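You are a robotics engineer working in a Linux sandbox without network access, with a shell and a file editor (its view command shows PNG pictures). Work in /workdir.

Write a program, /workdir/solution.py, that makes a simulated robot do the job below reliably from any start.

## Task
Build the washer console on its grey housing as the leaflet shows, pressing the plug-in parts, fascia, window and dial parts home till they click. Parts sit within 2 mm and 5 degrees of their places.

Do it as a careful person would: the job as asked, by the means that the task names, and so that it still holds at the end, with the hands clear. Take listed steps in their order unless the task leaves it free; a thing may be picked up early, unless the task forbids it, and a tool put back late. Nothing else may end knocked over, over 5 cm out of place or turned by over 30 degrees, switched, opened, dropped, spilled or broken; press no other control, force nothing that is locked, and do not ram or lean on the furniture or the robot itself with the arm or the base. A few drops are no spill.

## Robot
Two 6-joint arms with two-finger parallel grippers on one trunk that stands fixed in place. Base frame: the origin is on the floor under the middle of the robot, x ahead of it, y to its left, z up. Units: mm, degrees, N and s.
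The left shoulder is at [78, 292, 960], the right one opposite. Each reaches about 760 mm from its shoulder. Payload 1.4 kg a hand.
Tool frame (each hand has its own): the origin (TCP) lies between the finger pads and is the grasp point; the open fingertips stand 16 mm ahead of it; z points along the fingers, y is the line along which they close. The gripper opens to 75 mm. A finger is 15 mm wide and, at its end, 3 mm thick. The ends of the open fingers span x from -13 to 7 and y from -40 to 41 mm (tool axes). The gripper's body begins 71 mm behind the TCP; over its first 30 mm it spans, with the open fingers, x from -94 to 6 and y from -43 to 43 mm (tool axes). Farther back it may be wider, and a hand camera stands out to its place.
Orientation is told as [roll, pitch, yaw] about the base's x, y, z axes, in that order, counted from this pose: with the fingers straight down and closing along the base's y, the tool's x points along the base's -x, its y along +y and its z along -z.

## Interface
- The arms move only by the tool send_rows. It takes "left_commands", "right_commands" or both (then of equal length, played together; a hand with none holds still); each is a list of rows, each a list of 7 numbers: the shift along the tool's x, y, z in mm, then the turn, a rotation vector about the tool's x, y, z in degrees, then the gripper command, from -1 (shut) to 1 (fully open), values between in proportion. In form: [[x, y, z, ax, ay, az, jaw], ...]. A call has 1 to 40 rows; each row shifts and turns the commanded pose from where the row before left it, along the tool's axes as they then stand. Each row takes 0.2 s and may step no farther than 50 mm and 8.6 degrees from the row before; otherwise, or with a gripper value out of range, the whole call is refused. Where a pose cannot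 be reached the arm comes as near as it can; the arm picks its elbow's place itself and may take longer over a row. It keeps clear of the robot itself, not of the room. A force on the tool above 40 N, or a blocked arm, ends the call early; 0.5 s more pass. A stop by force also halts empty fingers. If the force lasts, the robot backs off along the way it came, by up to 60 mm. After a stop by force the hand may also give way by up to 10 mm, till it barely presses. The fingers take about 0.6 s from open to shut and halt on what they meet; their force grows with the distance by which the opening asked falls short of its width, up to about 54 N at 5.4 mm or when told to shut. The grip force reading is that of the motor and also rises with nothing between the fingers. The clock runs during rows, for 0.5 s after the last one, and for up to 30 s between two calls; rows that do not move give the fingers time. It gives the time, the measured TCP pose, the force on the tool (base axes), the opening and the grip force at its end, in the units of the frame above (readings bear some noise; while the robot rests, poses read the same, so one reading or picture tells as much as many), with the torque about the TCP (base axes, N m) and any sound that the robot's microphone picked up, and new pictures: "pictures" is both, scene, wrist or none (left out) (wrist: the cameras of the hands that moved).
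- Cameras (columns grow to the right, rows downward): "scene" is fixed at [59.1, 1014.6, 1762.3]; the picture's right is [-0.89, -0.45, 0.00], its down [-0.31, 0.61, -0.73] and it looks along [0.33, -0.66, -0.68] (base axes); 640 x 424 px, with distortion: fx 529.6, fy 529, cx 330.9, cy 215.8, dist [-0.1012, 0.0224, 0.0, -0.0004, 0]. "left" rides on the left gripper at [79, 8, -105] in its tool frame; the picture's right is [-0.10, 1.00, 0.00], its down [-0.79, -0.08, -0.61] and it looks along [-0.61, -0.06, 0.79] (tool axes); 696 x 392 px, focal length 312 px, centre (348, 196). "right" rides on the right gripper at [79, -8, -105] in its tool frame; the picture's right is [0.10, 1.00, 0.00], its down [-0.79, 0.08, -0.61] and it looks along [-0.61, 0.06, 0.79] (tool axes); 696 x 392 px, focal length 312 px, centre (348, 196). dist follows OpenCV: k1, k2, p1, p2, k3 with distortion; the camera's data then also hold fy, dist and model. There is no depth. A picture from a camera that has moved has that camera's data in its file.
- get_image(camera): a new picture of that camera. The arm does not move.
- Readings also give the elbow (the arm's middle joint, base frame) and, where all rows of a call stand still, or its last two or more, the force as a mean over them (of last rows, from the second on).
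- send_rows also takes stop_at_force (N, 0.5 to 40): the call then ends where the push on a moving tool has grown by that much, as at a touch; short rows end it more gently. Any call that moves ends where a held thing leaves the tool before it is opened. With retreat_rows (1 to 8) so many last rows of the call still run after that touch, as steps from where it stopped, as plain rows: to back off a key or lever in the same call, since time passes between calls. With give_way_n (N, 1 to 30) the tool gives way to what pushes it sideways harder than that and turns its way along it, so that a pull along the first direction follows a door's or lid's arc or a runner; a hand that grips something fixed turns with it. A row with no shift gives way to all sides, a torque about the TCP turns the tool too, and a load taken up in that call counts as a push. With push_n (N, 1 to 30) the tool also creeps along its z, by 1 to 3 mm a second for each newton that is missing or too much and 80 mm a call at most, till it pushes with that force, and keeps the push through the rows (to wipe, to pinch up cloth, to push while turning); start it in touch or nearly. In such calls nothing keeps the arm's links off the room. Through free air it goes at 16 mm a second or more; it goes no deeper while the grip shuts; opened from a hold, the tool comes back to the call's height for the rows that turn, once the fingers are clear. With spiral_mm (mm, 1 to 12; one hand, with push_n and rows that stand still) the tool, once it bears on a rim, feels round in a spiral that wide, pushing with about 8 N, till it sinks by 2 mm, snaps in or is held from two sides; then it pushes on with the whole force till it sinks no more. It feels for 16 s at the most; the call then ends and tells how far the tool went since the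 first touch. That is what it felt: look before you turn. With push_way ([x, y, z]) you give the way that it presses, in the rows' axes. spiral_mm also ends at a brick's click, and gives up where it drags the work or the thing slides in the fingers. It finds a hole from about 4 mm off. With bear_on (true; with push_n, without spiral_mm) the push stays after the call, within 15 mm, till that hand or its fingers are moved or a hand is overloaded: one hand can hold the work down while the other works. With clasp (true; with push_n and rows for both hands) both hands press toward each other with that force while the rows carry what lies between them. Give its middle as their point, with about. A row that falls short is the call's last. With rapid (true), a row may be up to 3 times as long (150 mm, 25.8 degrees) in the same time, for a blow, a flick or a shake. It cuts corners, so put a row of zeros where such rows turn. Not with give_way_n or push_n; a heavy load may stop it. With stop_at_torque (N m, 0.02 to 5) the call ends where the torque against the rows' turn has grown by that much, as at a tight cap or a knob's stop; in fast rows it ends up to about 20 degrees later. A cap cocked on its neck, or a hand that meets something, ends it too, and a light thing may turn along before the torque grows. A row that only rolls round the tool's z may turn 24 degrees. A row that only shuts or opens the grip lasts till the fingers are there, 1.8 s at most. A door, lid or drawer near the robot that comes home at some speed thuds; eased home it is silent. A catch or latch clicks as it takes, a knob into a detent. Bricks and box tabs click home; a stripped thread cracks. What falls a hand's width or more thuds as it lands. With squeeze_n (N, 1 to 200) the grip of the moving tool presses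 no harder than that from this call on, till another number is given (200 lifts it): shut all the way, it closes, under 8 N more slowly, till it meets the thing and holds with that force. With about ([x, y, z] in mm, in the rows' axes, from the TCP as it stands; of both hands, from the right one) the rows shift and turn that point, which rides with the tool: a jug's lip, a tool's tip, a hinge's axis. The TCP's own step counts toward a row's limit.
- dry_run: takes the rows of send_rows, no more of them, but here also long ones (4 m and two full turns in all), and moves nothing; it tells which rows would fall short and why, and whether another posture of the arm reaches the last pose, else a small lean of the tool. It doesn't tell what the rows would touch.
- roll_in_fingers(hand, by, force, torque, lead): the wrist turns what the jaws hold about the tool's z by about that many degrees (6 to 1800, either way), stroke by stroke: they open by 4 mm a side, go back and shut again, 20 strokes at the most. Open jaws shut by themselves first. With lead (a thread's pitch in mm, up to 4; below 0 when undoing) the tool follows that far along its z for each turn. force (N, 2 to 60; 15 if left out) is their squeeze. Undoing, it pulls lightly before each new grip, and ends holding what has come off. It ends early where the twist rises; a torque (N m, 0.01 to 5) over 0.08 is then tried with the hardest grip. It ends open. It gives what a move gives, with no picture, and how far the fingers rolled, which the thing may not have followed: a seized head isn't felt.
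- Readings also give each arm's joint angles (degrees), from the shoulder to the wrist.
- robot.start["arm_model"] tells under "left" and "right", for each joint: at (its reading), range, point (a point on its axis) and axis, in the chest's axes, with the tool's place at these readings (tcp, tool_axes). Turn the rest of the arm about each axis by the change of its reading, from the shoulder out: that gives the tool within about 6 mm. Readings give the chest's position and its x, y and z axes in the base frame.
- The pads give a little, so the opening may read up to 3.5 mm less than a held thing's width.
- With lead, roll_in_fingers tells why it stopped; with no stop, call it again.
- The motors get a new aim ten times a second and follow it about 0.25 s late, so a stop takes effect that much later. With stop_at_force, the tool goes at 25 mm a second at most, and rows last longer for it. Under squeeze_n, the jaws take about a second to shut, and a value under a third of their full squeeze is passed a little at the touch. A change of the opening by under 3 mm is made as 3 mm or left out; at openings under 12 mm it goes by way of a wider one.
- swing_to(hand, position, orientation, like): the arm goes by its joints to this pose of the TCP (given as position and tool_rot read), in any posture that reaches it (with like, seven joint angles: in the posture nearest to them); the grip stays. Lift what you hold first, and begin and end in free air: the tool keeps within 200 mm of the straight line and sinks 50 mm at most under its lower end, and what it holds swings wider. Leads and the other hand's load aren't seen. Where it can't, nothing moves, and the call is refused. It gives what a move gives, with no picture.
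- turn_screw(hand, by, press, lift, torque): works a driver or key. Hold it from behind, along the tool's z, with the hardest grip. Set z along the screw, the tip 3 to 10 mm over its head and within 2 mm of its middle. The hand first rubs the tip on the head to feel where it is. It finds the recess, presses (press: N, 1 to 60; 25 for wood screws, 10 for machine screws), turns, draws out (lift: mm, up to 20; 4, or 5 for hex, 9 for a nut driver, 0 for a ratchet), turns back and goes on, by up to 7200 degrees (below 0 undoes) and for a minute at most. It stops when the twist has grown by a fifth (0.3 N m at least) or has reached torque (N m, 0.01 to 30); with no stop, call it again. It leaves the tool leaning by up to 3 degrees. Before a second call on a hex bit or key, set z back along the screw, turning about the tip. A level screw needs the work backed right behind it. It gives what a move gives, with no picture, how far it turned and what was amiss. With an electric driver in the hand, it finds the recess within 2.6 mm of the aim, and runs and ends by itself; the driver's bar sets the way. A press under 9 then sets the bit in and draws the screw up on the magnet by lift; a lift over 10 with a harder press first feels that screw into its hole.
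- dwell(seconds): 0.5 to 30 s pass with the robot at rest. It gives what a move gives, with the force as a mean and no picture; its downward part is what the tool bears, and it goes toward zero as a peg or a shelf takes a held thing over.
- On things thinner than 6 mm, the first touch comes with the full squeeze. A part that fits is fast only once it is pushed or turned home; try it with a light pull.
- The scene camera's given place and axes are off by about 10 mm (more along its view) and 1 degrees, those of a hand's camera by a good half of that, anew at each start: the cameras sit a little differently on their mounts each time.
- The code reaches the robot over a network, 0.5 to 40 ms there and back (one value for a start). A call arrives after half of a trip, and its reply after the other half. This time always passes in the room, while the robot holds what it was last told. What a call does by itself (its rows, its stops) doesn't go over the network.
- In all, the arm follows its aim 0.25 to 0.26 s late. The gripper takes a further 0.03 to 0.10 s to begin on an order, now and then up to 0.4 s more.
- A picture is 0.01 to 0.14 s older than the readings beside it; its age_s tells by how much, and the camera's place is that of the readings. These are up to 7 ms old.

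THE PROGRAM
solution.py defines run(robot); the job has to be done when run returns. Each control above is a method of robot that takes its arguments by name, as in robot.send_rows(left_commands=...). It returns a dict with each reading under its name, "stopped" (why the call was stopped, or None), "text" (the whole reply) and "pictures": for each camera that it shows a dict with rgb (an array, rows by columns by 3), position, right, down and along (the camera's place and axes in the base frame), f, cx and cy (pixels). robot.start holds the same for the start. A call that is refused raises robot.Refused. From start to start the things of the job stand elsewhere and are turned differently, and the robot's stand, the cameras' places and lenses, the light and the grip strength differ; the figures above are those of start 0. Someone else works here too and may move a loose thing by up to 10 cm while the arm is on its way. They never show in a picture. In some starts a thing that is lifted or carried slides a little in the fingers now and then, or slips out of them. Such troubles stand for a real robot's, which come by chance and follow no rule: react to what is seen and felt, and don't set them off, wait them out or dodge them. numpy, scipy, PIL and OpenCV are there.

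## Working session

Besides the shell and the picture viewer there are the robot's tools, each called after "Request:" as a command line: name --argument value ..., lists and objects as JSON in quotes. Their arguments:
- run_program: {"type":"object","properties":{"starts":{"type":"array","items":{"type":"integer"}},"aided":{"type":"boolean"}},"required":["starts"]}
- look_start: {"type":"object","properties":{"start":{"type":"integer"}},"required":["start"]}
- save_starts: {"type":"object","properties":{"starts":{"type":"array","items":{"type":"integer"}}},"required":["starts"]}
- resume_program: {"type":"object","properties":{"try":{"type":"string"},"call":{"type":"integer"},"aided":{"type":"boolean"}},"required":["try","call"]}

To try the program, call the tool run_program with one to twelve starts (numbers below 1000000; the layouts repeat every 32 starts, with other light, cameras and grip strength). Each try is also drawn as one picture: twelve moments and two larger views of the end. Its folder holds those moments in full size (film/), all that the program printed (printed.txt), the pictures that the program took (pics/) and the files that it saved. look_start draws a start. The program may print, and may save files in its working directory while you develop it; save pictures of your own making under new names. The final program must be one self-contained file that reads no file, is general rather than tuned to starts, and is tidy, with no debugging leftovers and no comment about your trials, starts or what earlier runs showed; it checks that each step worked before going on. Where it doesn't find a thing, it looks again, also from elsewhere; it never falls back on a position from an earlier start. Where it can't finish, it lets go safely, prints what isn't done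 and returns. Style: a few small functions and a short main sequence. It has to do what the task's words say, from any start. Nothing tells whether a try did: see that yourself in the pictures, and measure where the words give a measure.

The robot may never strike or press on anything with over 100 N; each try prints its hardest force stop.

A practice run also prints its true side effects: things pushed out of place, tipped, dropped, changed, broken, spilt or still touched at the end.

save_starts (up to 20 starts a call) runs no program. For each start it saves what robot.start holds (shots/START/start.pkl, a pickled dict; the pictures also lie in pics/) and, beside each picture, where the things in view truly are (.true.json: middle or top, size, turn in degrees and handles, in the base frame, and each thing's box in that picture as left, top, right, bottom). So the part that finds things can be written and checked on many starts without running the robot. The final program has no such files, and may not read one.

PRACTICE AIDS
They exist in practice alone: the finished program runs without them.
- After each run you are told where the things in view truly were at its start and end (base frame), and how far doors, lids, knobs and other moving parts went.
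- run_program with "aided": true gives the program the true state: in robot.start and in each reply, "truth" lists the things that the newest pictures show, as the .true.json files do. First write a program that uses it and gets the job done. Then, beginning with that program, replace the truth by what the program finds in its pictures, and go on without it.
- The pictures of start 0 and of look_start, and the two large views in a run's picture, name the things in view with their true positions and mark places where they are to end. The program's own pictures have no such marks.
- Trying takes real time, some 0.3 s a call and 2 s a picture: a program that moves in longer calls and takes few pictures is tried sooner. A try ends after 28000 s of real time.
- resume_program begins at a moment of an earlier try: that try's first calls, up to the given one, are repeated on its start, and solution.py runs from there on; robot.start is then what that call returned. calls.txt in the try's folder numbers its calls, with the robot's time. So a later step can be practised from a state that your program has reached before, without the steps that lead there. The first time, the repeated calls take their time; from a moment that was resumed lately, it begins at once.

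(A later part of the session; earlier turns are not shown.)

```bash
cd /workdir; cat src/a_geom.py src/b_solid.py src/c_parts.py
```

```text
"""Builds the washer console as its leaflet shows.

Every part has a small solid model. The hand cameras fit these models to the edges in their pictures,
which gives where the hand, what it holds and the work truly are. Units: mm, N and degrees.
"""
import collections
import contextlib
import functools
import itertools
import re

import cv2
import numpy as np
from scipy import ndimage
from scipy.spatial import ConvexHull
from scipy.spatial.transform import Rotation

TABLE = 740.0
UP = np.array([0.0, 0.0, 1.0])


class Trouble(Exception):
    """Something did not work, and may be tried again."""


class Lost(Exception):
    """The job can't be finished."""


# ---------------------------------------------------------------- poses (4 x 4 matrices)

def shift(x=0.0, y=0.0, z=0.0):
    T = np.eye(4)
    T[:3, 3] = x, y, z
    return T


def turn(axis, degrees):
    """A turn, or an array of turns, about the x, y or z axis (0, 1, 2)."""
    c, s = np.cos(np.radians(degrees)), np.sin(np.radians(degrees))
    i, j = (axis + 1) % 3, (axis + 2) % 3
    T = np.zeros(np.shape(c) + (4, 4)) + np.eye(4)
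    T[..., i, i], T[..., i, j], T[..., j, i], T[..., j, j] = c, -s, s, c
    return T


def twist(v):
    """The pose given by a shift and a rotation vector."""
    T = shift(*v[:3])
    T[:3, :3] = cv2.Rodrigues(np.radians(np.asarray(v[3:], float)))[0]
    return T


def untwist(T):
    return np.r_[T[:3, 3], Rotation.from_matrix(T[:3, :3]).as_rotvec(degrees=True)]


def raised(T, by):
    return shift(z=by) @ T


def inv(T):
    out = np.eye(4)
    out[:3, :3] = T[:3, :3].T
    out[:3, 3] = -T[:3, :3].T @ T[:3, 3]
    return out


def apply(T, points):
    return np.asarray(points, float) @ T[:3, :3].T + T[:3, 3]


def length(v):
    return np.sqrt(np.sum(np.square(v), axis=-1))


def unit(v):
    return v / np.maximum(length(v), 1e-9)[..., None]


def heading(v):
    return np.degrees(np.arctan2(v[1], v[0]))


def lattice(*lines):
    """All points with one coordinate from each line."""
    return np.array(list(itertools.product(*lines)), float)


# ---------------------------------------------------------------- solid models

class Solid:
    """A convex solid, less its holes. `disc` (x, y, radius) makes it an upright cylinder."""

    def __init__(self, corners, planes, lines, colour, holes=(), disc=None):
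        self.corners, self.planes = np.array(corners, float), np.array(planes, float)
        self.lines, self.colour, self.holes, self.disc = lines, np.array(colour, float), holes, disc
        self.middle = (self.corners.min(0) + self.corners.max(0)) / 2
        self.radius = length(self.corners - self.middle).max()
        self.rims, self.clear = self._rims(), SEE_THROUGH.get(colour, 0)

    def _rims(self):
        """Points on the sharp edges, with the edges' directions."""
        out = [np.zeros((0, 6))] + [line_points(a, b) for a, b in self.lines]
        if self.disc:
            x, y, r = self.disc
            a = np.linspace(0, 2 * np.pi, int(8 + 2 * round(r)), endpoint=False)
            c, s, o = np.cos(a), np.sin(a), 0 * a
            out += [np.c_[x + r * c, y + r * s, o + z, -s, c, o] for z in self.corners[[0, -1], 2]]
        return np.vstack(out)

    def edges(self, eye):
        """The edge points as seen from `eye`, with those of the holes."""
        out = [self.rims] + [hole.edges(eye) for hole in self.holes]
        if self.disc:
            x, y, r = self.disc
            far = np.hypot(eye[0] - x, eye[1] - y)
            for side in (-1, 1) if far > r else ():
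                a = np.arctan2(eye[1] - y, eye[0] - x) + side * np.arccos(r / far)
                out.append(line_points(*[(x + r * np.cos(a), y + r * np.sin(a), z) for z in self.corners[[0, -1], 2]]))
        return np.vstack(out)

    def span(self, eye, rays):
        """Where the rays enter and leave the solid, and its normals there."""
        rate = rays @ self.planes[:, :3].T
        rate[np.abs(rate) < 1e-9] = 1e-9
        t = (self.planes[:, 3] - self.planes[:, :3] @ eye) / rate
        near, far = np.where(rate < 0, t, -1e9), np.where(rate > 0, t, 1e9)
        t0, t1 = near.max(1), far.min(1)
        n0, n1 = self.planes[near.argmax(1), :3], self.planes[far.argmin(1), :3]
        if self.disc:
            off, flat = eye[:2] - self.disc[:2], rays[:, :2]
            a, b = np.sum(flat * flat, 1) + 1e-12, flat @ off
            square = b * b - a * (off @ off - self.disc[2] ** 2)
            root = np.sqrt(np.maximum(square, 0))
            for t, n, sign in ((t0, n0, -1), (t1, n1, 1)):
                side = (sign * root - b) / a
                on = sign * side < sign * t
                t[on] = side[on]
                n[on] = np.c_[(off + flat[on] * side[on, None]) / self.disc[2], np.zeros(on.sum())]
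            t1[square <= 0] = -1e9
        return t0, t1, n0, n1

    def hit(self, eye, rays):
        """Distance to the surface along each ray (inf for a miss), its normal, and whether it is in a hole."""
        t, leave, normal, _ = self.span(eye, rays)
        inner = np.zeros(len(rays), bool)
        for hole in self.holes:
            h0, h1, _, wall = hole.span(eye, rays)
            through = (h0 <= t + 1e-3) & (h1 > t)
            t[through], normal[through] = h1[through], -wall[through]
            inner |= through
        return np.where((t < leave - 1e-3) & (t > 0), t, np.inf), normal, inner

    def distance(self, points, faces=slice(None)):
        """About how far the points lie outside the solid."""
        d = (points @ self.planes[faces, :3].T - self.planes[faces, 3]).max(1, initial=-1e9)
        if self.disc:
            d = np.maximum(d, length(points[:, :2] - self.disc[:2]) - self.disc[2])
        for hole in self.holes:
            level = np.abs(points[:, 2] - hole.middle[2]) < np.ptp(hole.corners[:, 2]) / 2 + 1
            d = np.where(level, np.maximum(d, -hole.distance(points, hole.planes[:, 2] == 0)), d)
        return d

    def moved(self, by):
        return Solid(self.corners + by, np.c_[self.planes[:, :3], self.planes[:, 3] + self.planes[:, :3] @ by],
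                     [(a + by, b + by) for a, b in self.lines], tuple(self.colour),
                     [hole.moved(by) for hole in self.holes], self.disc and (*(self.disc[:2] + by[:2]), self.disc[2]))


def line_points(a, b):
    a, b = np.array(a, float), np.array(b, float)
    size = round(length(b - a) / 4) * 4 + 1
    count = int(max(2, size / np.clip(size / 8, 2, 6)))
    part = (np.arange(count)[:, None] + 0.5) / count
    return np.c_[a + part * (b - a), np.tile(unit(b - a), (count, 1))]


def box(x, y, long, wide, z0, z1, colour=(0, 0, 0), holes=()):
    low, high = np.array([x - long / 2, y - wide / 2, z0]), np.array([x + long / 2, y + wide / 2, z1])
    corners = [np.where(pick, high, low) for pick in itertools.product((0, 1), repeat=3)]
    lines = [(corners[i], corners[i + bit]) for bit in (1, 2, 4) for i in range(8) if not i & bit]
    return Solid(corners, np.r_[np.c_[np.eye(3), high], np.c_[-np.eye(3), -low]], lines, colour, holes)


def disc(x, y, across, z0, z1, colour=(0, 0, 0), holes=()):
    r, around = across / 2, np.linspace(0, 2 * np.pi, 12, endpoint=False)
    corners = [(x + r * np.cos(a), y + r * np.sin(a), z) for z in (z0, z1) for a in around]
    return Solid(corners, [(0, 0, 1, z1), (0, 0, -1, -z0)], [], colour, holes, (x, y, r))


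def hull(corners, lines, colour, holes=()):
    planes = np.unique(ConvexHull(corners).equations.round(4), axis=0) * [1, 1, 1, -1]
    return Solid(corners, planes, [(corners[i], corners[j]) for i, j in lines], colour, holes)


def cone(below, above, z0, z1, colour, holes=()):
    corners = [apply(turn(2, yaw), (across / 2, 0, z)) for yaw in range(0, 360, 15)
               for across, z in ((below, z0), (above, z1))]
    return hull(corners, [(i - 2, i) for i in range(len(corners))], colour, holes)


def skin(solids, spacing):
    """Points on the boxes around the solids."""
    points = []
    for solid in solids:
        low, high = solid.corners.min(0), solid.corners.max(0)
        lines = [np.linspace(a, b, int((b - a) / spacing) + 2) for a, b in zip(low, high)]
        grid = np.stack(np.meshgrid(*lines), -1).reshape(-1, 3)
        points.append(grid[((grid == low) | (grid == high)).any(1)])
    return np.vstack(points)


class Body:
    """Solids at a pose."""

    def __init__(self, solids, pose):
        self.solids, self.pose = solids, pose

    def corners(self):
        return apply(self.pose, np.vstack([solid.corners for solid in self.solids]))

    def distance(self, points):
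        local = apply(inv(self.pose), points)
        return np.min([solid.distance(local) for solid in self.solids], axis=0)


def cast(bodies, eye, rays):
    """For each unit ray: how far it goes, the colour that it should meet, and which body (-1: the table)."""
    depth = np.where(rays[:, 2] < -1e-3, (TABLE - 1 - eye[2]) / np.minimum(rays[:, 2], -1e-3), 1e5)
    colour, which = np.tile(BLUE_TOP, (len(rays), 1)), np.full(len(rays), -1)
    for number, body in sorted(enumerate(bodies), key=lambda pair: pair[1].solids[0].clear):
        R, behind = body.pose[:3, :3], depth.copy() if body.solids[0].clear else depth
        local_eye, local = R.T @ (eye - body.pose[:3, 3]), rays @ R
        for solid in body.solids:
            to = solid.middle - local_eye
            near = np.flatnonzero(to @ to - (local @ to) ** 2 < solid.radius ** 2)
            if len(near):
                t, normal, inner = solid.hit(local_eye, local[near])
                first = t < behind[near]
                up, near = (normal[first] @ R[2]).clip(-0.2)[:, None], near[first]
                light = (SIDE_LIGHT + (1 - SIDE_LIGHT) * up) * np.where(inner[first], 0.75, 1)[:, None]
                colour[near] += (solid.colour * light - colour[near]) * (1 - solid.clear)
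                depth[near], which[near] = t[first], number
    return depth, colour, which


# ---------------------------------------------------------------- the things of the job
# Each is modelled as it stands when built in: x toward the dial, y away from the keys, z up from its foot.

BLUE_TOP, SIDE_LIGHT = np.array([103.0, 120, 139]), np.array([0.42, 0.445, 0.47])
BLACK, DARK, GREY, WHITE = (45, 46, 46), (61, 63, 63), (134, 139, 140), (222, 226, 227)
PAPER, CREAM, CHROME, SMOKED, HAZY = (230, 226, 208), (214, 212, 193), (175, 177, 175), (62, 78, 78), (60, 62, 66)
BRASS, PINK, GREEN, PURPLE = (160, 138, 75), (200, 159, 161), (58, 105, 72), (78, 69, 102)
ORANGE, YELLOW, TEAL, NAVY, SLATE = (198, 112, 57), (203, 182, 66), (94, 182, 178), (60, 83, 133), (86, 90, 92)
MIRROR = (100, 100, 100)  # an upright mirror shows what lies under it, as if it were clear
SEE_THROUGH = {SMOKED: 0.25, HAZY: 0.72, MIRROR: 0.95}
KEY_COLOURS = {"red": (177, 64, 62), "blue": (60, 101, 168), "grey": (141, 146, 150), "green": (68, 152, 86)}
KEYS = [(-63.5 + 21 * (i - 2.5), -11.5) for i in range(6)]
GLOSS = {MIRROR: 1, HAZY: 0.6, KEY_COLOURS["grey"]: 0.6}  # how much an edge counts whose colours are not as expected
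PIN = (79, 16)  # the red pin that tells the housing's ends apart
ROUND = 24


class Kind:
    """A kind of thing.

    turns: in how many ways it can be turned about z and look the same
    rests: the tilts, about x and then y, in which it can lie, the likeliest first
    falls: more tilts, in which a fall may leave it
    grips: where the pads go (x, y, z), the width there, the closing line's heading and the fingers' depth
    entry: how far above its place it first meets what takes it
    loose: how far above its place it may be let go
    rough: it only stands in the way, and is not modelled closely
    lifts: how far above the table it may lie
    vague: how far its colours may differ from the model's
    """

    def __init__(self, solids, colour, turns=1, rests=((0, 0),), grips=(), entry=0, loose=0,
                 rough=False, lifts=(0,), vague=1, falls=()):
        self.solids, self.colour, self.turns, self.grips = solids, np.array(colour, float), turns, grips
        self.entry, self.loose, self.rough, self.lifts, self.vague = entry, loose, rough, lifts, vague
        corners = np.vstack([solid.corners for solid in solids])
        self.middle = (corners.min(0) + corners.max(0)) / 2
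        self.radius, self.height = length(corners - self.middle).max(), corners[:, 2].max()
        self.large = bool(self.radius > 60)
        self.long = self.large and np.ptp(corners[:, 1]) < 70
        self.level = 0 if rough else solids[0].corners[:, 2].max() if self.large else 9 if self.height > 25 else 5
        self.bulk = np.prod(np.sort(np.ptp(corners, axis=0))[1:]) * (0.8 if turns == ROUND else 1)
        self.skin, points = skin(solids[:1], 40), skin(solids, 1 + self.radius / 15)
        self.surface = points[Body(solids, np.eye(4)).distance(points) < 0.3]
        self.foot = corners[corners[:, 2] < 0.1]
        self.foot_size = np.ptp(self.foot[:, :2], axis=0).min() / 2
        tilts = [turn(1, y) @ turn(0, x) @ shift(*-self.middle) for x, y in (*rests, *falls)]
        self.all_rests = [shift(z=-apply(tilt, corners)[:, 2].min()) @ tilt for tilt in tilts]
        self.rests = self.all_rests[:len(rests)]


def socket(x, y, outside, inside, top):
    shape = box if len(outside) == 2 else disc
    return shape(x, y, *outside, 1.6, top, BLACK, [shape(x, y, *inside, 1.6, top)])


def tube(outside, inside, z0, z1, colour):
    return disc(0, 0, outside, z0, z1, colour, [disc(0, 0, inside, z0, z1)])


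def board_solids():
    return ([box(0, 0, 281, 47, 0, 1.6, GREEN, [disc(*PIN, 5.4, 0, 1.6)])]
            + [disc(x, y, 8.7, 1.6, 3.4, DARK) for x, y in KEYS]
            + [disc(x, -11.5, 4.2, 1.6, 16.2, CREAM) for x in (-131.5, 4.5)]
            + [socket(x, 12.3, (17, 11.8), (11.6, 6.5), 6.9) for x in (-118, -84)]
            + [socket(-52, 12.3, (18, 10), (13.1, 4.5), 6.9), socket(-25, 12.3, (13.7,), (7.2,), 6.9),
               socket(46, 5.9, (31.2, 9.5), (27.3, 4.2), 13.8), socket(110, 0, (24.7,), (11.8,), 6.6),
               box(5, 12.4, 21.5, 18, 1.6, 21, NAVY), box(5, 12.4, 13.6, 18.3, 1.6, 21.2, (195, 160, 75))])


def housing_solids():
    return ([box(0, 0, 294, 60, 0, 3.3, GREY), box(0, 0, 288.3, 54.3, 3.3, 11, GREY, [box(0, 0, 282, 48, 3.3, 11)]),
             disc(*PIN, 4.8, 3.3, 16, KEY_COLOURS["red"])]
            + [box(x, 0, 4.1, 48, 3.3, 8, GREY) for x in (-135, -85, -35, 20, 60, 110, 135)])


def fascia_solids():
    holes = [disc(x, y, 15.4, 30, 33) for x, y in KEYS]
    holes += [disc(110, 0, 31.6, 30, 33), box(46, 0, 51.8, 27.7, 30, 33), box(0, 0, 289, 55, 0, 30.01)]
    return [box(0, 0, 294.2, 60.2, 0, 33, WHITE, holes)]


def frame_solids():
    holes = [disc(x + 63.5, 0, 14.4, 0, 11.5) for x, _ in KEYS] + [disc(x, 0, 5, 0, 11.5) for x in (-68, 68)]
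    return [box(0, 0, 147.2, 22.3, 0, 11.5, CREAM, holes)]


def display_solids():
    loops = [(x, y) for x in (-10.95, 2.5, 13.95) for y in (-3.55, 3.55)]
    return ([box(0, 0, 49.4, 23.5, 6.5, 15.5, (200, 200, 195)), box(0, 0, 49.41, 23.51, 15.4, 15.6, BLACK),
             box(0, 5.9, 25.2, 3.4, 0, 6.5, BRASS), disc(-20.4, 5.3, 4, 15.6, 15.7, KEY_COLOURS["red"])]
            + [box(x, y, 8, 9.1, 15.6, 15.7, (170, 178, 172), [box(x, y, 4.7, 5.1, 15.65, 15.7)]) for x, y in loops])


def plug_in(long, wide, plug, colour):
    solids = [box(0, 0, long, wide, 5.4, 19.3, colour), box(0, 0, *plug, 0, 5.4, BRASS)]
    grips = [(0, 0, 14.5, long, 0, 4), (0, 0, 13, long, 0, 2), (0, 0, 15.5, wide, 90, 4)]
    return Kind(solids, colour, 2, ((90, 0), (0, 0), (0, 90), (180, 0)), grips, entry=5.3)


def key(colour):
    grips = [(0, 0, 24, 14, 0, 4), (0, 0, 22, 14, 0, 2)]
    return Kind([disc(0, 0, 13.5, 0, 28.4, colour)], colour, ROUND, ((0, 0), (90, 0)), grips, entry=10, loose=3)


def wedge(wide, deep, high, colour):
    corners = [(x, y, z) for x in (-wide / 2, wide / 2) for y, z in ((0, 0), (deep / 2, high), (deep, 0))]
    return hull(corners, [(0, 3), (0, 1), (3, 4), (1, 4), (1, 2), (4, 5), (2, 5)], colour)


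KINDS = {
    "housing": Kind(housing_solids(), GREY),
    "board": Kind(board_solids(), GREEN, grips=[(5, 12.4, 15, 21.5, 0, 7), (5, 12.4, 15, 18, 90, 7)],
                  entry=11, lifts=(0, 12), falls=((-96, 0),)),
    "key frame": Kind(frame_solids(), CREAM, 2, ((0, 0), (90, 0)), [(0, 0, 8, 22, 90, 4)], entry=15),
    "relay": plug_in(18.7, 14.6, (11, 4.2), ORANGE),
    "capacitor": plug_in(17.8, 10.6, (12.1, 2.5), YELLOW),
    "buzzer": Kind([disc(0, 0, 13.8, 5.5, 15.3, SLATE), disc(0, 0, 6.6, 0, 5.5, BRASS)], SLATE, ROUND,
                   ((0, 0), (90, 0), (180, 0)), [(0, 0, 11.5, 14, 0, 4), (0, 0, 11.5, 14, 0, 2), (0, 0, 9, 14, 0, 2)],
                   entry=5.3),
    "display": Kind(display_solids(), BLACK, 1, ((22, 0), (-55, 0), (90, 0), (-90, 0), (180, 0)),
                    [(0, 0, 12, 50, 0, 4), (0, 0, 12, 50, 0, 2), (0, 0, 12, 24, 90, 4), (0, 0, 12, 24, 90, 2)],
                    entry=6, vague=1.5),
    "rotor": Kind([disc(0, 0, across, z0, z1, PURPLE) for across, z0, z1 in
                   ((24.7, 5.5, 16.2), (11, 0, 5.5), (13.7, 16.2, 33.2), (8.2, 33.2, 42.6))], PURPLE, ROUND,
                  ((107, 0), (0, 0), (38, 0)), [(0, 0, 27, 14, 0, 5), (0, 0, 27, 14, 0, 2), (0, 0, 12, 25, 0, 4)],
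                  entry=5.3),
    "light ring": Kind([tube(41, 25.6, 0, 21.6, TEAL)], TEAL, ROUND, ((0, 0), (90, 0)),
                       [(0, 0, 16, 41, 0, 6)], entry=17),
    "fascia": Kind(fascia_solids(), WHITE, grips=[(0, 0, 22, 60, 90, 9), (84, 0, 31.4, 26, 0, 5)], entry=8.5,
                   falls=((90, 0), (-90, 0))),
    "window": Kind([box(0, 0, 57.7, 33.4, 3, 8.4, HAZY), hull(box(0, 0, 52.4, 27.9, 0, 3).corners, [], SMOKED)],
                   DARK, 2, grips=[(0, 0, 6, 34, 90, 2), (0, 0, 6, 58, 0, 2)], entry=3, loose=1.5, vague=2),
    "bezel": Kind([tube(44.6, 24.4, 3, 8.4, MIRROR), tube(30, 24.4, 0, 3, MIRROR),
                   cone(44.8, 41.3, 8.4, 10.6, CHROME, [disc(0, 0, 24.4, -50, 10.6)])],
                  CHROME, ROUND, grips=[(0, 0, 6.5, 45, 0, 3), (0, 0, 6.5, 45, 0, 2)], entry=3, loose=1.5, vague=1.3),
    "knob": Kind([disc(0, 0, 33.6, 0, 18, WHITE, [disc(0, 0, 22.4, 13.3, 18)])], WHITE, ROUND,
                 ((0, 0), (90, 0), (180, 0)), [(0, 0, 12, 34, 0, 5)], entry=10),
    "cap": Kind([disc(0, 0, 29.2, 3, 8.7, NAVY), disc(0, 0, 21, 0, 3, NAVY), cone(29.2, 26, 8.7, 10.5, NAVY)],
                NAVY, ROUND, grips=[(0, 0, 6.5, 29, 0, 3), (0, 0, 6.5, 29, 0, 2)], entry=3, loose=1.5),
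    **{name + " key": key(colour) for name, colour in KEY_COLOURS.items()},
    "plug tray": Kind([box(0, 0, 150, 104, 0, 12.2, PINK, [
        box(-50, -30, 12.2, 7.1, 4, 12.2), box(0, -30, 12.2, 7.1, 4, 12.2), box(50, -30, 13.3, 5.1, 4, 12.2),
        box(-30, 31, 27.5, 5.5, 4, 12.2), disc(50, 25, 8, 4, 12.2)])], PINK),
    "dial tray": Kind([box(0, 0, 156, 116, 0, 12.2, PINK, [
        disc(-40, 30, 32.8, 4, 12.2), disc(-40, -33, 13.1, 4, 12.2), disc(40, -33, 22.8, 4, 12.2),
        box(37, 31, 52, 28, 10, 12.2)])], PINK),
    "board rest": Kind([box(0, 0, 169, 12, 0, 4, DARK)] + [box(x, 0, 11.6, 35.4, 0, 11.4, DARK) for x in (-90, 90)],
                       DARK, 2),
    "leaflet": Kind([wedge(421, 294, 263, PAPER)], PAPER, 2, rough=True),
    "bin": Kind([box(0, 0, 230, 150, 0, 124, DARK), box(-115, 0, 2, 107, 34, 60, (255, 255, 255))],
                BLACK, rough=True, vague=2.2),
}

# The leaflet's steps: the part, what takes it, its place there, and where it is pressed till it clicks.
STEPS = [
    ("board", "housing", (0, 0, 8), None),
    ("key frame", "board", (-63.5, -11.5, 1.6), None),
    ("relay", "board", (-118, 12.3, 1.7), (0, 0)),
    ("relay", "board", (-84, 12.3, 1.7), (0, 0)),
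    ("capacitor", "board", (-52, 12.3, 1.7), (0, 0)),
    ("buzzer", "board", (-25, 12.3, 2), (0, 0)),
    ("display", "board", (46, 0, 7.8), (0, 6)),
    ("rotor", "board", (110, 0, 2), (0, 0)),
    ("light ring", "board", (110, 0, 1.6), None),
    *[(colour + " key", "board", (x, y, 4), None)
      for colour, (x, y) in zip(("red", "blue", "grey", "grey", "grey", "green"), KEYS)],
    ("fascia", "housing", (0, 0, 3.3), (0, 0)),
    ("window", "fascia", (46, 0, 30.2), (0, 0)),
    ("bezel", "fascia", (110, 0, 30), (0, 0)),
    ("knob", "rotor", (0, 0, 33.5), (0, 0)),
    ("cap", "knob", (0, 0, 15), (0, 0)),
]


class Thing(Body):
    """A thing on the table or in a hand. `host` is what it has been built onto.

    `alarms` counts how often it seemed to have moved, and then was found at the same place.
    """

    def __init__(self, name, pose, kind=None, fallen=False):
        self.name, self.kind, self.fallen, self.host, self.alarms = name, kind or KINDS[name], fallen, None, 0
        super().__init__(self.kind.solids, pose)

    def middle(self):
        return apply(self.pose, self.kind.middle)


# ---------------------------------------------------------------- the gripper, in the tool's frame

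FINGER = np.array([(16, -4, 2.9), (-10.7, -26, 7.6), (-53, -54, 25)])  # along it: z, rear edge's x, thickness
PALM = [box(-43.5, 0, 101, 90, -110, -53, BLACK), box(-44, 0, 70, 70, -200, -110, BLACK),
        box(83, 0, 24, 44, -134, -108, BLACK), box(40, 0, 70, 36, -150, -120, BLACK)]


def finger_solids(width):
    solids = []
    for side, piece in itertools.product((-1, 1), (0, 1)):
        corners = [(x, side * (width / 2 + y), z) for z, rear, thick in FINGER[piece:piece + 2]
                   for x, y in ((6, 0), (6, thick), (rear, thick / 2), (rear, 0))]
        solids.append(hull(corners, [(1, 5), (3, 7), (0, 4)] + [(0, 1), (0, 3)] * (piece == 0), (60, 60, 60)))
    return solids


def finger_points(width, levels, spacing):
    points = []
    for z in levels:
        rear, thick = (np.interp(-z, -FINGER[:, 0], FINGER[:, i]) for i in (1, 2))
        points += [(x, side * (width / 2 + y), z) for side in (-1, 1)
                   for x in np.linspace(rear, 6, int((6 - rear) / spacing) + 2)
                   for y in np.linspace(0, thick, int(thick / spacing / 1.5) + 2)]
    return np.array(points)


@functools.cache
def hand_points(width):
    """Close points on the fingers' ends, and sparse ones on the rest of the hand."""
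    return (finger_points(width, np.arange(16, -15, -3), 3),
            np.vstack([finger_points(width, np.linspace(-20, -53, 4), 12), skin(PALM[::2], 16), skin(PALM[1::2], 25)]))
```

```bash
cd /workdir; cat src/d_view.py src/e_arm.py
```

```text
# ---------------------------------------------------------------- pictures and edge fitting

OPPONENT = np.array([[1 / 3, 1 / 3, 1 / 3], [1.2, -1.2, 0], [-0.7, -0.7, 1.4]], np.float32)
HUE = np.array([[-1, 0, 1], [-0.5, 1, -0.5], [1 / 3, 1 / 3, 1 / 3]], np.float32)


def hue(rgb):
    """How much bluer, greener and brighter a colour is than the table, as logarithms."""
    return np.log((np.asarray(rgb, np.float32) + 8) / (BLUE_TOP + 8).astype(np.float32)) @ HUE.T


def unlike(hues, rgb, vague=1):
    """From 0 where the hues may be those of this colour in some light, to 1."""
    wanted = hue(rgb)
    vivid = np.minimum(length(wanted[..., :2]), length((wanted - hue(GREY))[..., :2]))
    room = np.float32([0.055, 0.03, 0.5]) + vivid[..., None] * np.float32([0.28, 0.18, 0])
    return np.minimum(length((hues - wanted) / room) / (3 * vague), 1) ** 2


class View:
    """A picture, with its colours scaled so that the table has its usual blue, and the camera's pose."""

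    def __init__(self, picture, pose=None):
        self.focal = np.array([picture["f"], picture.get("fy", picture["f"])])
        self.centre = np.array([picture["cx"], picture["cy"]])
        self.pose = told_pose(picture) if pose is None else pose
        rgb = np.asarray(picture["rgb"], np.float32)
        if "dist" in picture:
            K = np.array([[self.focal[0], 0, self.centre[0]], [0, self.focal[1], self.centre[1]], [0, 0, 1]])
            rgb = cv2.undistort(rgb, K, np.array(picture["dist"], float))
        self.rgb = cv2.GaussianBlur(rgb * (BLUE_TOP / table_colour(rgb)).astype(np.float32), (0, 0), 0.6)
        self.tones, self.hues = self.rgb @ OPPONENT.T, hue(self.rgb)
        self.size = np.array(rgb.shape[1::-1])
        self.riders = []

    def project(self, points):
        local = apply(inv(self.pose), points)
        return local[..., :2] / np.maximum(local[..., 2:], 1) * self.focal + self.centre

    def rays(self, pixels):
        flat = (np.asarray(pixels, float) - self.centre) / self.focal
        return unit(np.c_[flat, np.ones(len(flat))]) @ self.pose[:3, :3].T

    def on_level(self, pixels, z):
        rays = self.rays(pixels)
        return self.pose[:3, 3] + rays * ((z - self.pose[2, 3]) / np.minimum(rays[:, 2:], -1e-3))

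    def shows(self, pixels, margin=3):
        return np.all((pixels >= margin) & (pixels <= self.size - 1 - margin), axis=-1)

    def carried(self):
        """The fingers and what they hold, which ride with the camera."""
        return [Body(rider.solids, self.pose @ rider.pose) for rider in self.riders]


def told_pose(picture):
    T = shift(*picture["position"])
    T[:3, :3] = Rotation.from_matrix(np.c_[picture["right"], picture["down"], picture["along"]]).as_matrix()
    return T


def table_colour(rgb):
    """The colour of the well lit parts of the blue table top."""
    small = cv2.resize(rgb, None, fx=0.2, fy=0.2, interpolation=cv2.INTER_AREA).reshape(-1, 3) + 1
    tint = np.log(small[:, [0, 2]] / small[:, 1:2])
    usual = np.log(BLUE_TOP[[0, 2]] / BLUE_TOP[1])
    near = np.ones(len(small), bool)
    for width in (0.19, 0.13, 0.09, 0.07):
        close = (length(tint - usual) < width) & (tint[:, 1] - tint[:, 0] > 0.17) & (small[:, 1] > 50)
        if close.sum() > 30:
            near, usual = close, np.median(tint[close], axis=0)
    return np.exp([usual[0], 0, usual[1]]) * np.percentile(small[near, 1], 60)


def sample(image, pixels):
    count = pixels.size // 2
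    rows = np.resize(pixels.astype(np.float32), (count // 256 + 1, 256, 2))
    found = cv2.remap(image, rows, None, cv2.INTER_LINEAR, borderMode=cv2.BORDER_REPLICATE)
    return found.reshape(-1, *image.shape[2:])[:count].reshape(pixels.shape[:-1] + image.shape[2:])


class Outline:
    """The edges of a body that a view should show, and the step in colour expected across each."""

    def __init__(self, view, body, others=(), riders=True):
        self.view, self.body, self.gloss = view, body, GLOSS.get(tuple(body.solids[0].colour), 0)
        eye = view.pose[:3, 3]
        edges = np.vstack([solid.edges(apply(inv(body.pose), eye)) for solid in body.solids])
        self.local, self.along = edges[:, :3], edges[:, 3:]
        ahead = (apply(body.pose, self.local) - eye) @ view.pose[:3, 2] > 30
        self.keep(ahead & view.shows(self.pixels()[0], 5))
        pixels, normal = self.pixels()
        bodies = [body, *others] + (view.carried() if riders else [])
        rays = view.rays(np.vstack([pixels + k * normal for k in (-0.7, 0.7, -3.5, 3.5)]))
        depth, colour, which = (a.reshape(4, len(pixels), *a.shape[1:]) for a in cast(bodies, eye, rays))
        gap = depth - length(apply(body.pose, self.local) - eye)
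        own = (which[:2] == 0) & (np.abs(gap[:2]) < 6)
        covered = ((which > 0) & (gap < -6)).any(0) | (gap[:2] < -6).all(0) | (gap[:2] < -12).any(0)
        self.step = (colour[1] - colour[0]) @ OPPONENT.T
        self.keep(own.any(0) & ~covered & (length(self.step) > 12))

    def keep(self, which):
        for name in ("local", "along", "step"):
            if hasattr(self, name):
                setattr(self, name, getattr(self, name)[which])

    def pixels(self):
        """Where the edges lie in the picture, and their normals there."""
        at = self.view.project(apply(self.body.pose, self.local))
        way = unit(self.view.project(apply(self.body.pose, self.local + 0.1 * self.along)) - at)
        return at, way[:, ::-1] * [1, -1]

    def profiles(self, reach):
        """Offsets along the normals; at each, the colour gradient as expected, and how like the edge it is."""
        at, normal = self.pixels()
        offsets = np.arange(-2 * reach - 2, 2 * reach + 3) / 2
        line = at[:, None] + offsets[:, None] * normal[:, None]
        side = (normal[:, ::-1] * [1, -1])[:, None]
        tones = sum(sample(self.view.tones, line + k * side) for k in (-1, 0, 1)) / 3
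        change = tones[:, 4:] - tones[:, :-4]
        rise = np.einsum("nsc,nc->ns", change, unit(self.step))
        enough = 14 * self.gloss or 0.2 * length(self.step)[:, None] + 4
        if self.gloss:
            rise = np.maximum(rise, self.gloss * length(change))
        like = np.clip(rise / (length(change) + 2), 0, 1) * np.tanh(rise.clip(0) / enough)
        return offsets[2:-2], rise, like

    def measure(self, reach):
        """Finds each edge within `reach` pixels; keeps its line in the picture and a weight."""
        at, self.normal = self.pixels()
        self.weight, self.level = np.zeros(len(at)), np.zeros(len(at))
        if len(at):
            offsets, rise, like = self.profiles(reach + 1)
            peak = (rise[:, 1:-1] >= rise[:, :-2]) & (rise[:, 1:-1] > rise[:, 2:])
            strong = np.sqrt(rise.clip(0) / np.maximum(rise.max(1, keepdims=True), 1))
            worth = (like * strong * np.exp(-0.5 * (offsets / (reach + 1)) ** 2))[:, 1:-1] * peak
            rows, best = np.arange(len(at)), worth.argmax(1) + 1
            a, b, c = (rise[rows, best + k] for k in (-1, 0, 1))
            found = offsets[best] + 0.25 * np.clip((a - c) / np.minimum(a - 2 * b + c, -1e-6), -1, 1)
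            self.level = np.sum(at * self.normal, 1) + found
            self.weight = like[rows, best] ** 2 * (worth.max(1) > 0.1)

    def misses(self):
        """How far, in pixels, each edge lies from where it was found, and the gradient of that in space."""
        points = apply(self.body.pose, self.local)
        local = apply(inv(self.view.pose), points)
        scaled = self.normal * self.view.focal / local[:, 2:]
        gradient = np.c_[scaled, -np.sum(scaled * local[:, :2], 1) / local[:, 2]] @ self.view.pose[:3, :3].T
        return np.sum(self.view.project(points) * self.normal, 1) - self.level, points, gradient

    def met_at(self, places):
        """How well each edge is met at each of some other places in the picture."""
        across = 1.6 * self.pixels()[1][:, None]
        change = sample(self.view.tones, places + across) - sample(self.view.tones, places - across)
        rise = np.einsum("nsc,nc->ns", change, unit(self.step).astype(np.float32)).clip(0)
        return rise / (length(change) + 2) * np.tanh(rise / (0.3 * length(self.step)[:, None] + 4))

    def support(self):
        """The share of the expected edges that the picture shows at their places."""
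        if not len(self.local):
            return 0.0
        self.measure(2)
        return float(np.mean(np.sqrt(self.weight) * np.exp(-0.5 * (self.misses()[0] / 0.9) ** 2)))


class Free:
    """Lets views or bodies move together in a fit, by about `sigma` along and about the axes of `frame`."""

    def __init__(self, owners, sigma, frame):
        self.owners, self.sigma, self.frame = owners, np.maximum(sigma, 1e-3), twist(untwist(frame))
        self.value = np.zeros(6)

    def nudge(self, step):
        self.value = self.value + step
        move = self.frame @ twist(step) @ inv(self.frame)
        for owner in self.owners:
            owner.pose = move @ owner.pose

    def motions(self):
        """How each owner shifts and turns about the base's axes for a unit step of each value."""
        R, M = self.frame[:3, :3], np.zeros((6, 6))
        M[:3, :3], M[3:, 3:], M[:3, 3:] = R, R, np.radians(np.cross(self.frame[:3, 3], R.T).T)
        return {owner: M for owner in self.owners}


def fit(outlines, frees, reaches=(6, 4, 3, 2, 2), noise=0.7):
    """Moves what is free till the outlines lie on the edges of their pictures."""
    prior = np.concatenate([free.sigma for free in frees]) ** -2.0
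    ends = np.cumsum([0] + [len(free.sigma) for free in frees])
    for reach in reaches:
        motion = collections.defaultdict(lambda: np.zeros((6, len(prior))))
        for free, first, last in zip(frees, ends, ends[1:]):
            for owner, M in free.motions().items():
                motion[owner][:, first:last] = M
        for outline in outlines:
            outline.measure(reach)
        for scale in (reach, reach / 2, reach / 4):
            H, g = np.diag(prior), prior * np.concatenate([free.value for free in frees])
            for outline in outlines:
                miss, points, gradient = outline.misses()
                J = np.c_[gradient, np.radians(np.cross(points, gradient))]
                M = motion[outline.body] - motion[outline.view]
                weight = outline.weight / (1 + (miss / scale) ** 2) ** 2 / (noise * max(1, scale)) ** 2
                H += M.T @ (J.T @ (J * weight[:, None])) @ M
                g += M.T @ (J.T @ (weight * miss))
            for free, step in zip(frees, np.split(np.linalg.solve(H, -g), ends[1:-1])):
                free.nudge(step)


def best_shift(outline, reach):
    """The shift in pixels at which an outline meets the most edges, and the share that it meets."""
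    span = np.arange(-reach, reach + 1.0, 2)
    shifts = np.stack(np.meshgrid(span, span), -1).reshape(-1, 2)
    score = outline.met_at(outline.pixels()[0][:, None] + shifts).sum(0) / max(len(outline.local), 5)
    best = np.argmax(score * (1 - 0.1 * (length(shifts) / reach) ** 2))
    return shifts[best], float(score[best])


def snap(views, thing, others):
    """Shifts and turns a thing that is only roughly placed to where the views meet most of its edges."""
    outlines, best = [Outline(view, thing, others) for view in views], (0, thing.pose)
    shifts = 3 * lattice(range(-16, 17), range(-16, 17), [0])
    for outline in outlines:
        outline.keep(slice(None, None, 3))
    for pose in thing.pose @ turn(2, np.arange(-21, 22, 1.5)):
        met = sum(each.met_at(each.view.project(apply(pose, each.local)[:, None] + shifts)).sum(0) for each in outlines)
        best = max(best, (met.max(), shift(*shifts[met.argmax()]) @ pose), key=lambda pair: pair[0])
    thing.pose = best[1]


def slid(outlines, thing):
    """How far along itself a long thing lies from where it is thought to be. Its long edges don't tell."""
    shifts, met = np.arange(-110, 111.0), 0
    for outline in outlines:
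        if outline.body is thing and len(outline.local):
            places = outline.view.project(apply(thing.pose, outline.local[:, None] + shifts[:, None] * [1, 0, 0]))
            met += outline.met_at(places)[np.abs(outline.along[:, 0]) < 0.7].sum(0)
    by = shifts[np.argmax((met + 20) * np.where(np.abs(shifts) < 4, 1.15, 1))]
    return by if abs(by) >= 4 else 0


# ---------------------------------------------------------------- the arms

LOW, HIGH = np.array([-148, -88, -999, -88, 2, -118]), np.array([173, 118, 175, 88, 178, 118])
FOREARM = np.hypot(245, 60)
STRAIGHT = np.degrees(np.arctan2(60, 245))  # what the elbow reads when the arm is stretched out
DOWN = np.diag([-1.0, 1, -1, 1])
WRIST_TO_TCP = np.array([44, 0, 166.3])
NARROW = -0.8  # the jaw command with which the fingers hide least
PLAY = 0.11  # degrees, in the first joint
STIFFNESS = np.array([80, 80, 80, 10, 10, 10])  # N m per radian
SAG = np.array([1.46, 2.8, 2.3, 10])  # degrees per metre of lever
SHAKE = np.array([0.6, 1, -1, 1.2, 1.2, 1.2])


def links(sign, q):
    """The frames of shoulder, elbow, wrist, hand and tool. `sign` is 1 for the left arm, -1 for the right."""
    q = np.moveaxis(q, -1, 0)
    shoulder = shift(60, 300 * sign, 960) @ turn(2, -sign * q[0]) @ shift(20) @ turn(1, q[1])
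    elbow = shoulder @ shift(z=264) @ turn(1, q[2] - 90)
    wrist = elbow @ shift(245, 0, 60) @ turn(1, q[3] - 90)
    hand = wrist @ shift(z=-74) @ turn(0, sign * (q[4] - 90)) @ turn(2, sign * q[5])
    return np.array([shoulder, elbow, wrist, hand, hand @ DOWN @ shift(*WRIST_TO_TCP)])


def joints(sign, poses, longest=None):
    """The joint angles for tool poses. Where these are too far, the elbow comes out more than straight.

    With `longest`, the wrist comes as near as it can without going farther than that from the shoulder.
    """
    R = poses[..., :3, :3]
    x, y, z = np.moveaxis(poses[..., :3, 3] - R @ WRIST_TO_TCP - [60, 300 * sign, 960], -1, 0)
    way = np.arctan2(y, x)
    c, s, M = np.cos(way)[..., None], np.sin(way)[..., None], R * [-1, 1, -1]
    ahead, across = c * M[..., 0, :] + s * M[..., 1, :], c * M[..., 1, :] - s * M[..., 0, :]
    pitch = np.arctan2(ahead[..., 2], M[..., 2, 2])
    out, up = np.hypot(x, y) - 20 + 74 * np.sin(pitch), z + 74 * np.cos(pitch)
    far = np.clip(np.hypot(out, up), 30, longest or 263.999 + FOREARM)
    shoulder = np.arctan2(out, up) - np.arccos((264 ** 2 + far ** 2 - FOREARM ** 2) / (2 * 264 * far))
    elbow = np.arccos((far ** 2 - 264 ** 2 - FOREARM ** 2) / (2 * 264 * FOREARM))
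    elbow = elbow + np.radians(STRAIGHT + (0 if longest else far - np.hypot(out, up)))
    return np.degrees(np.stack([-sign * way, shoulder, elbow, pitch - shoulder - elbow + np.pi,
                                np.pi / 2 - sign * np.arcsin(across[..., 2].clip(-1, 1)),
                                sign * np.arctan2(across[..., 0], across[..., 1])], -1))


def usual_mount(sign):
    """The camera's pose in the tool's frame."""
    right, down = np.array([-0.0975 * sign, 0.9952, 0.001]), np.array([-0.7872, -0.077 * sign, -0.6118])
    T = shift(79, 8 * sign, -105)
    T[:3, :3] = Rotation.from_matrix(np.c_[right, down, np.cross(right, down)]).as_matrix()
    return T


def between(a, b, step, degrees):
    """Poses on the straight way from a to b, no farther apart than `step` and `degrees`."""
    way = untwist(inv(a) @ b)
    count = int(np.ceil(max(length(way[:3]) / step, length(way[3:]) / degrees, 1e-9)))
    return [a @ twist(way * (i + 1) / count) for i in range(count)]


class Arm:
    """One arm. Its methods take and give true poses: `flaws` turns them into the poses that the robot reads.

    The flaws are the six joints' offsets, more sag in the wrist, and the shift and pitch of the arm's foot.
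    `drift` is what the pictures add to them near the place where the hand works.
    """

    def __init__(self, robot, side):
        self.robot, self.side, self.sign = robot, side, 1 if side == "left" else -1
        self.flaws, self.play, self.q, self.mount = np.zeros(11), 0.0, None, usual_mount(self.sign)
        self.held, self.in_hand, self.gripped = None, None, 0  # the load, its pose in the tool's frame and its width
        self.view, self.clicks, self.drift = None, 0, np.eye(4)
        self.setbacks = []  # tool poses at which something went wrong, and how much to shun each
        self.read(robot.start)
        self.aim, self.jaw = self.told, 1.0

    def read(self, reply):
        self.reply, self.width = reply, reply[self.side + "_grip_width"]
        self.told = shift(*reply[self.side + "_position"])
        self.told[:3, :3] = Rotation.from_euler("xyz", reply[self.side + "_tool_rot"], degrees=True).as_matrix()
        self.told = self.told @ DOWN
        before, self.q = self.q, joints(self.sign, self.told)
        if before is not None:
            self.play = np.clip(self.play + before[0] - self.q[0], -PLAY, PLAY)
        if self.held:
            self.held.pose = self.tool() @ self.in_hand

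    def bend(self, q):
        """By how much the true joint angles differ from their readings."""
        frames = links(self.sign, q)[:, :3]
        axes = [frames[0, :, 1]] * 3 + [self.sign * frames[2, :, 0]]
        lever = np.sum(np.cross(UP, frames[3:, :, 3].mean(0) - frames[:4, :, 3]) * axes, 1) / 1000
        return self.flaws[:6] + np.r_[0, -0.3 * np.eye(4)[1] + (SAG + self.flaws[6] * np.eye(4)[2]) * lever, 0]

    def stand(self):
        """How the whole arm is displaced. The readings hide most of what the wrist's offsets do to the TCP."""
        pitch, roll, spin = self.flaws[3:6]
        hidden = [1.7 + 4.25 * pitch, self.sign * (0.5 - 1.1 * roll + 0.55 * spin), 0.4 - 0.55 * pitch]
        foot = shift(60, 300 * self.sign, 960)
        return foot @ shift(*(hidden + self.flaws[7:10])) @ turn(1, self.flaws[10] - 0.9) @ inv(foot)

    def tool_at(self, q, play):
        return self.stand() @ links(self.sign, q + self.bend(q) + [play, 0, 0, 0, 0, 0])[-1]

    def tool(self):
        return self.drift @ self.tool_at(self.q, self.play)

    def as_told(self, pose):
        q = joints(self.sign, inv(self.drift @ self.stand()) @ pose, 514.5)
        return links(self.sign, q - self.bend(q - self.bend(q)))[-1]

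    def call(self, control, aims, **options):
        """Hands the robot the rows that lead through poses as it reads them. Gives its reply."""
        rows = [[*map(float, untwist(inv(a) @ b)), self.jaw] for a, b in itertools.pairwise([self.aim, *aims])]
        try:
            return control(**{self.side + "_commands": rows}, **options)
        except self.robot.Refused as refusal:
            raise Trouble(f"the {self.side} arm refused a move") from refusal

    def send(self, aims, step=40, **options):
        """Moves through poses as the robot reads them."""
        poses = [pose for a, b in itertools.pairwise([self.aim, *aims]) for pose in between(a, b, step, 8)]
        for some in (poses[first:first + 40] for first in range(0, len(poses), 40)):
            self.read(self.call(self.robot.send_rows, some, **options))
            self.clicks += any(sound in str(self.reply.get("heard")) for sound in ("click", "snap"))
            short = re.search(r"out of reach.*?row (\d+)", self.reply["text"])
            self.aim = self.told if self.reply["stopped"] else some[int(short[1]) - 1 if short else -1]
            if self.reply["stopped"] or short:
                raise Trouble(self.reply["stopped"] or "a pose is out of reach")
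            if self.has_lost_load():
                raise Trouble(f"the {self.held.name} has slipped out")

    def has_lost_load(self):
        return self.held and self.width < 0.7 * self.gripped - 1

    def can_follow(self, poses):
        aims = [self.as_told(pose) for pose in poses[::-1 - len(poses) // 40][::-1]]
        return "short" not in self.call(self.robot.dry_run, aims)["text"]

    def move(self, poses, step=40, **options):
        self.send([self.as_told(pose) for pose in poses], step, **options)

    def glide(self, poses):
        """Moves fast, but starts, turns and stops softly, so that the arm does not swing."""
        stations = [self.aim, *map(self.as_told, poses)]
        aims = [aim for a, b in itertools.pairwise(stations) for aim in between(a, b, 38, 7.6)]
        for some in np.array_split(np.array(aims), 1 + len(aims) // 36):
            angles = joints(self.sign, np.array([self.aim] * 2 + [*some] + [some[-1]] * 2))
            smooth = ndimage.convolve1d(angles, np.array([1, 2, 3, 2, 1]) / 9, axis=0, mode="nearest")
            self.send([links(self.sign, q)[-1] for q in smooth], step=45)
        if length((self.told - self.aim)[:3, 3]) > 12:
            self.settle(poses[-1], within=4)

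    def grip(self, width, **options):
        self.jaw = float(np.clip(width / 37.5 - 1, -1, 1))
        self.send([self.aim] * 2, **options)

    def shake(self, poses, sizes):
        """Moves through the poses with a small shake, which frees the joints from their friction."""
        angles = joints(self.sign, np.array([self.as_told(pose) for pose in poses]))
        shaken = [links(self.sign, q + SHAKE * size * (-1) ** i)[-1] for i, (q, size) in enumerate(zip(angles, sizes))]
        self.send(shaken, step=30)
        self.play = 0.0
        self.read(self.reply)

    def ease(self, pose, size=0.8, last=0.1):
        """Goes straight to a pose near by, with a fading shake."""
        way = between(self.tool(), pose, 2, 1) + [pose] * 6
        self.shake(way, [*np.linspace(size, last, len(way) - 1), 0])

    def settle(self, pose, within=0.8, size=0.9, tries=3):
        """Comes to rest at a pose in free air, and learns how far from its aim the arm rests there."""
        for _ in range(tries):
            self.ease(pose, size)
            self.aim = self.aim @ twist(0.7 * untwist(inv(self.aim) @ self.told))
            if length((self.tool() - pose)[:3, 3] * [1, 1, 0.6]) < within:
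                break

    def pressing(self, pose, point, force):
        """What to ask for, so that the soft arm at `pose` presses down on `point` with `force`.

        Where a plumb push would bend the arm too far, the push slants a little away from the shoulder.
        """
        q, local = joints(self.sign, self.as_told(pose)), apply(inv(pose), point)
        at = np.array([apply(links(self.sign, q + d)[-1], local) for d in np.eye(7, 6) * 0.1])
        lever, outward = (at[:6] - at[6]) / np.radians(100), turn(2, -self.sign * q[0])[:3, 0]
        for slant in np.linspace(0, 0.3, 7):
            aim = links(self.sign, q + np.degrees(force * lever @ (slant * outward - UP) / STIFFNESS))[-1]
            if length((aim - pose)[:3, 3]) < 95:
                break
        return aim

    def press(self, pose, point, most=31):
        """Presses harder and harder till something clicks, and lets up softly. Gives whether it clicked."""
        clicks = self.clicks
        with contextlib.suppress(Trouble):
            for force in np.unique(np.minimum((8, 14, 19, 24, 28, 31), most)):
                self.send([self.pressing(pose, point, force)], step=7)
                if self.clicks > clicks:
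                    break
        self.send([self.pressing(pose, point, force * share) for share in (0.3, 0.15, 0.05, 0.01, 0)], step=15)
        return self.clicks > clicks

    def look(self, fresh=True):
        """Takes a picture once the arm is at rest, or the one that came with the last reading."""
        if fresh:
            self.send([self.aim], pictures="wrist")
        view = View(self.reply["pictures"][self.side])
        view.arm, view.q, view.play, view.width = self, self.q, self.play, self.width
        self.view = view
        self.place(view)
        return view

    def place(self, view):
        """Works out where the camera was for one of its views."""
        view.pose = self.drift @ self.tool_at(view.q, view.play) @ self.mount
        view.riders = [Body(finger_solids(view.width) + PALM[:1], inv(self.mount))]

    def hand(self):
        return Body(finger_solids(self.width) + PALM, self.tool())

    def balls(self, pose):
        """Centres and radii of balls that cover the arm and its load, with the tool at `pose`."""
        shoulder, elbow, wrist, hand, _ = links(self.sign, joints(self.sign, inv(self.stand()) @ pose))[:, :3, 3]
        centres = np.vstack([np.linspace(shoulder, elbow, 4), np.linspace(elbow, wrist, 6), [hand],
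                             apply(pose, [(-44, 0, -85), (-20, 0, -30), (0, 0, 5), (83, 0, -120), (30, 0, -135)])])
        radii = [55] * 4 + [50] * 6 + [50, 75, 35 + self.width / 3, 14 + self.width / 2, 30, 35]
        load = apply(pose @ self.in_hand, skin(self.held.solids[:1], 60)) if self.held else np.zeros((0, 3))
        return np.vstack([centres, load]), np.r_[radii, np.full(len(load), 25)]

    def gap(self, pose, other, other_pose=None):
        """How far the arm, with its tool at `pose`, stays from the other one."""
        (mine, r), (theirs, s) = self.balls(pose), other.balls(other.tool() if other_pose is None else other_pose)
        return np.min(length(mine[:, None] - theirs) - r[:, None] - s)
```

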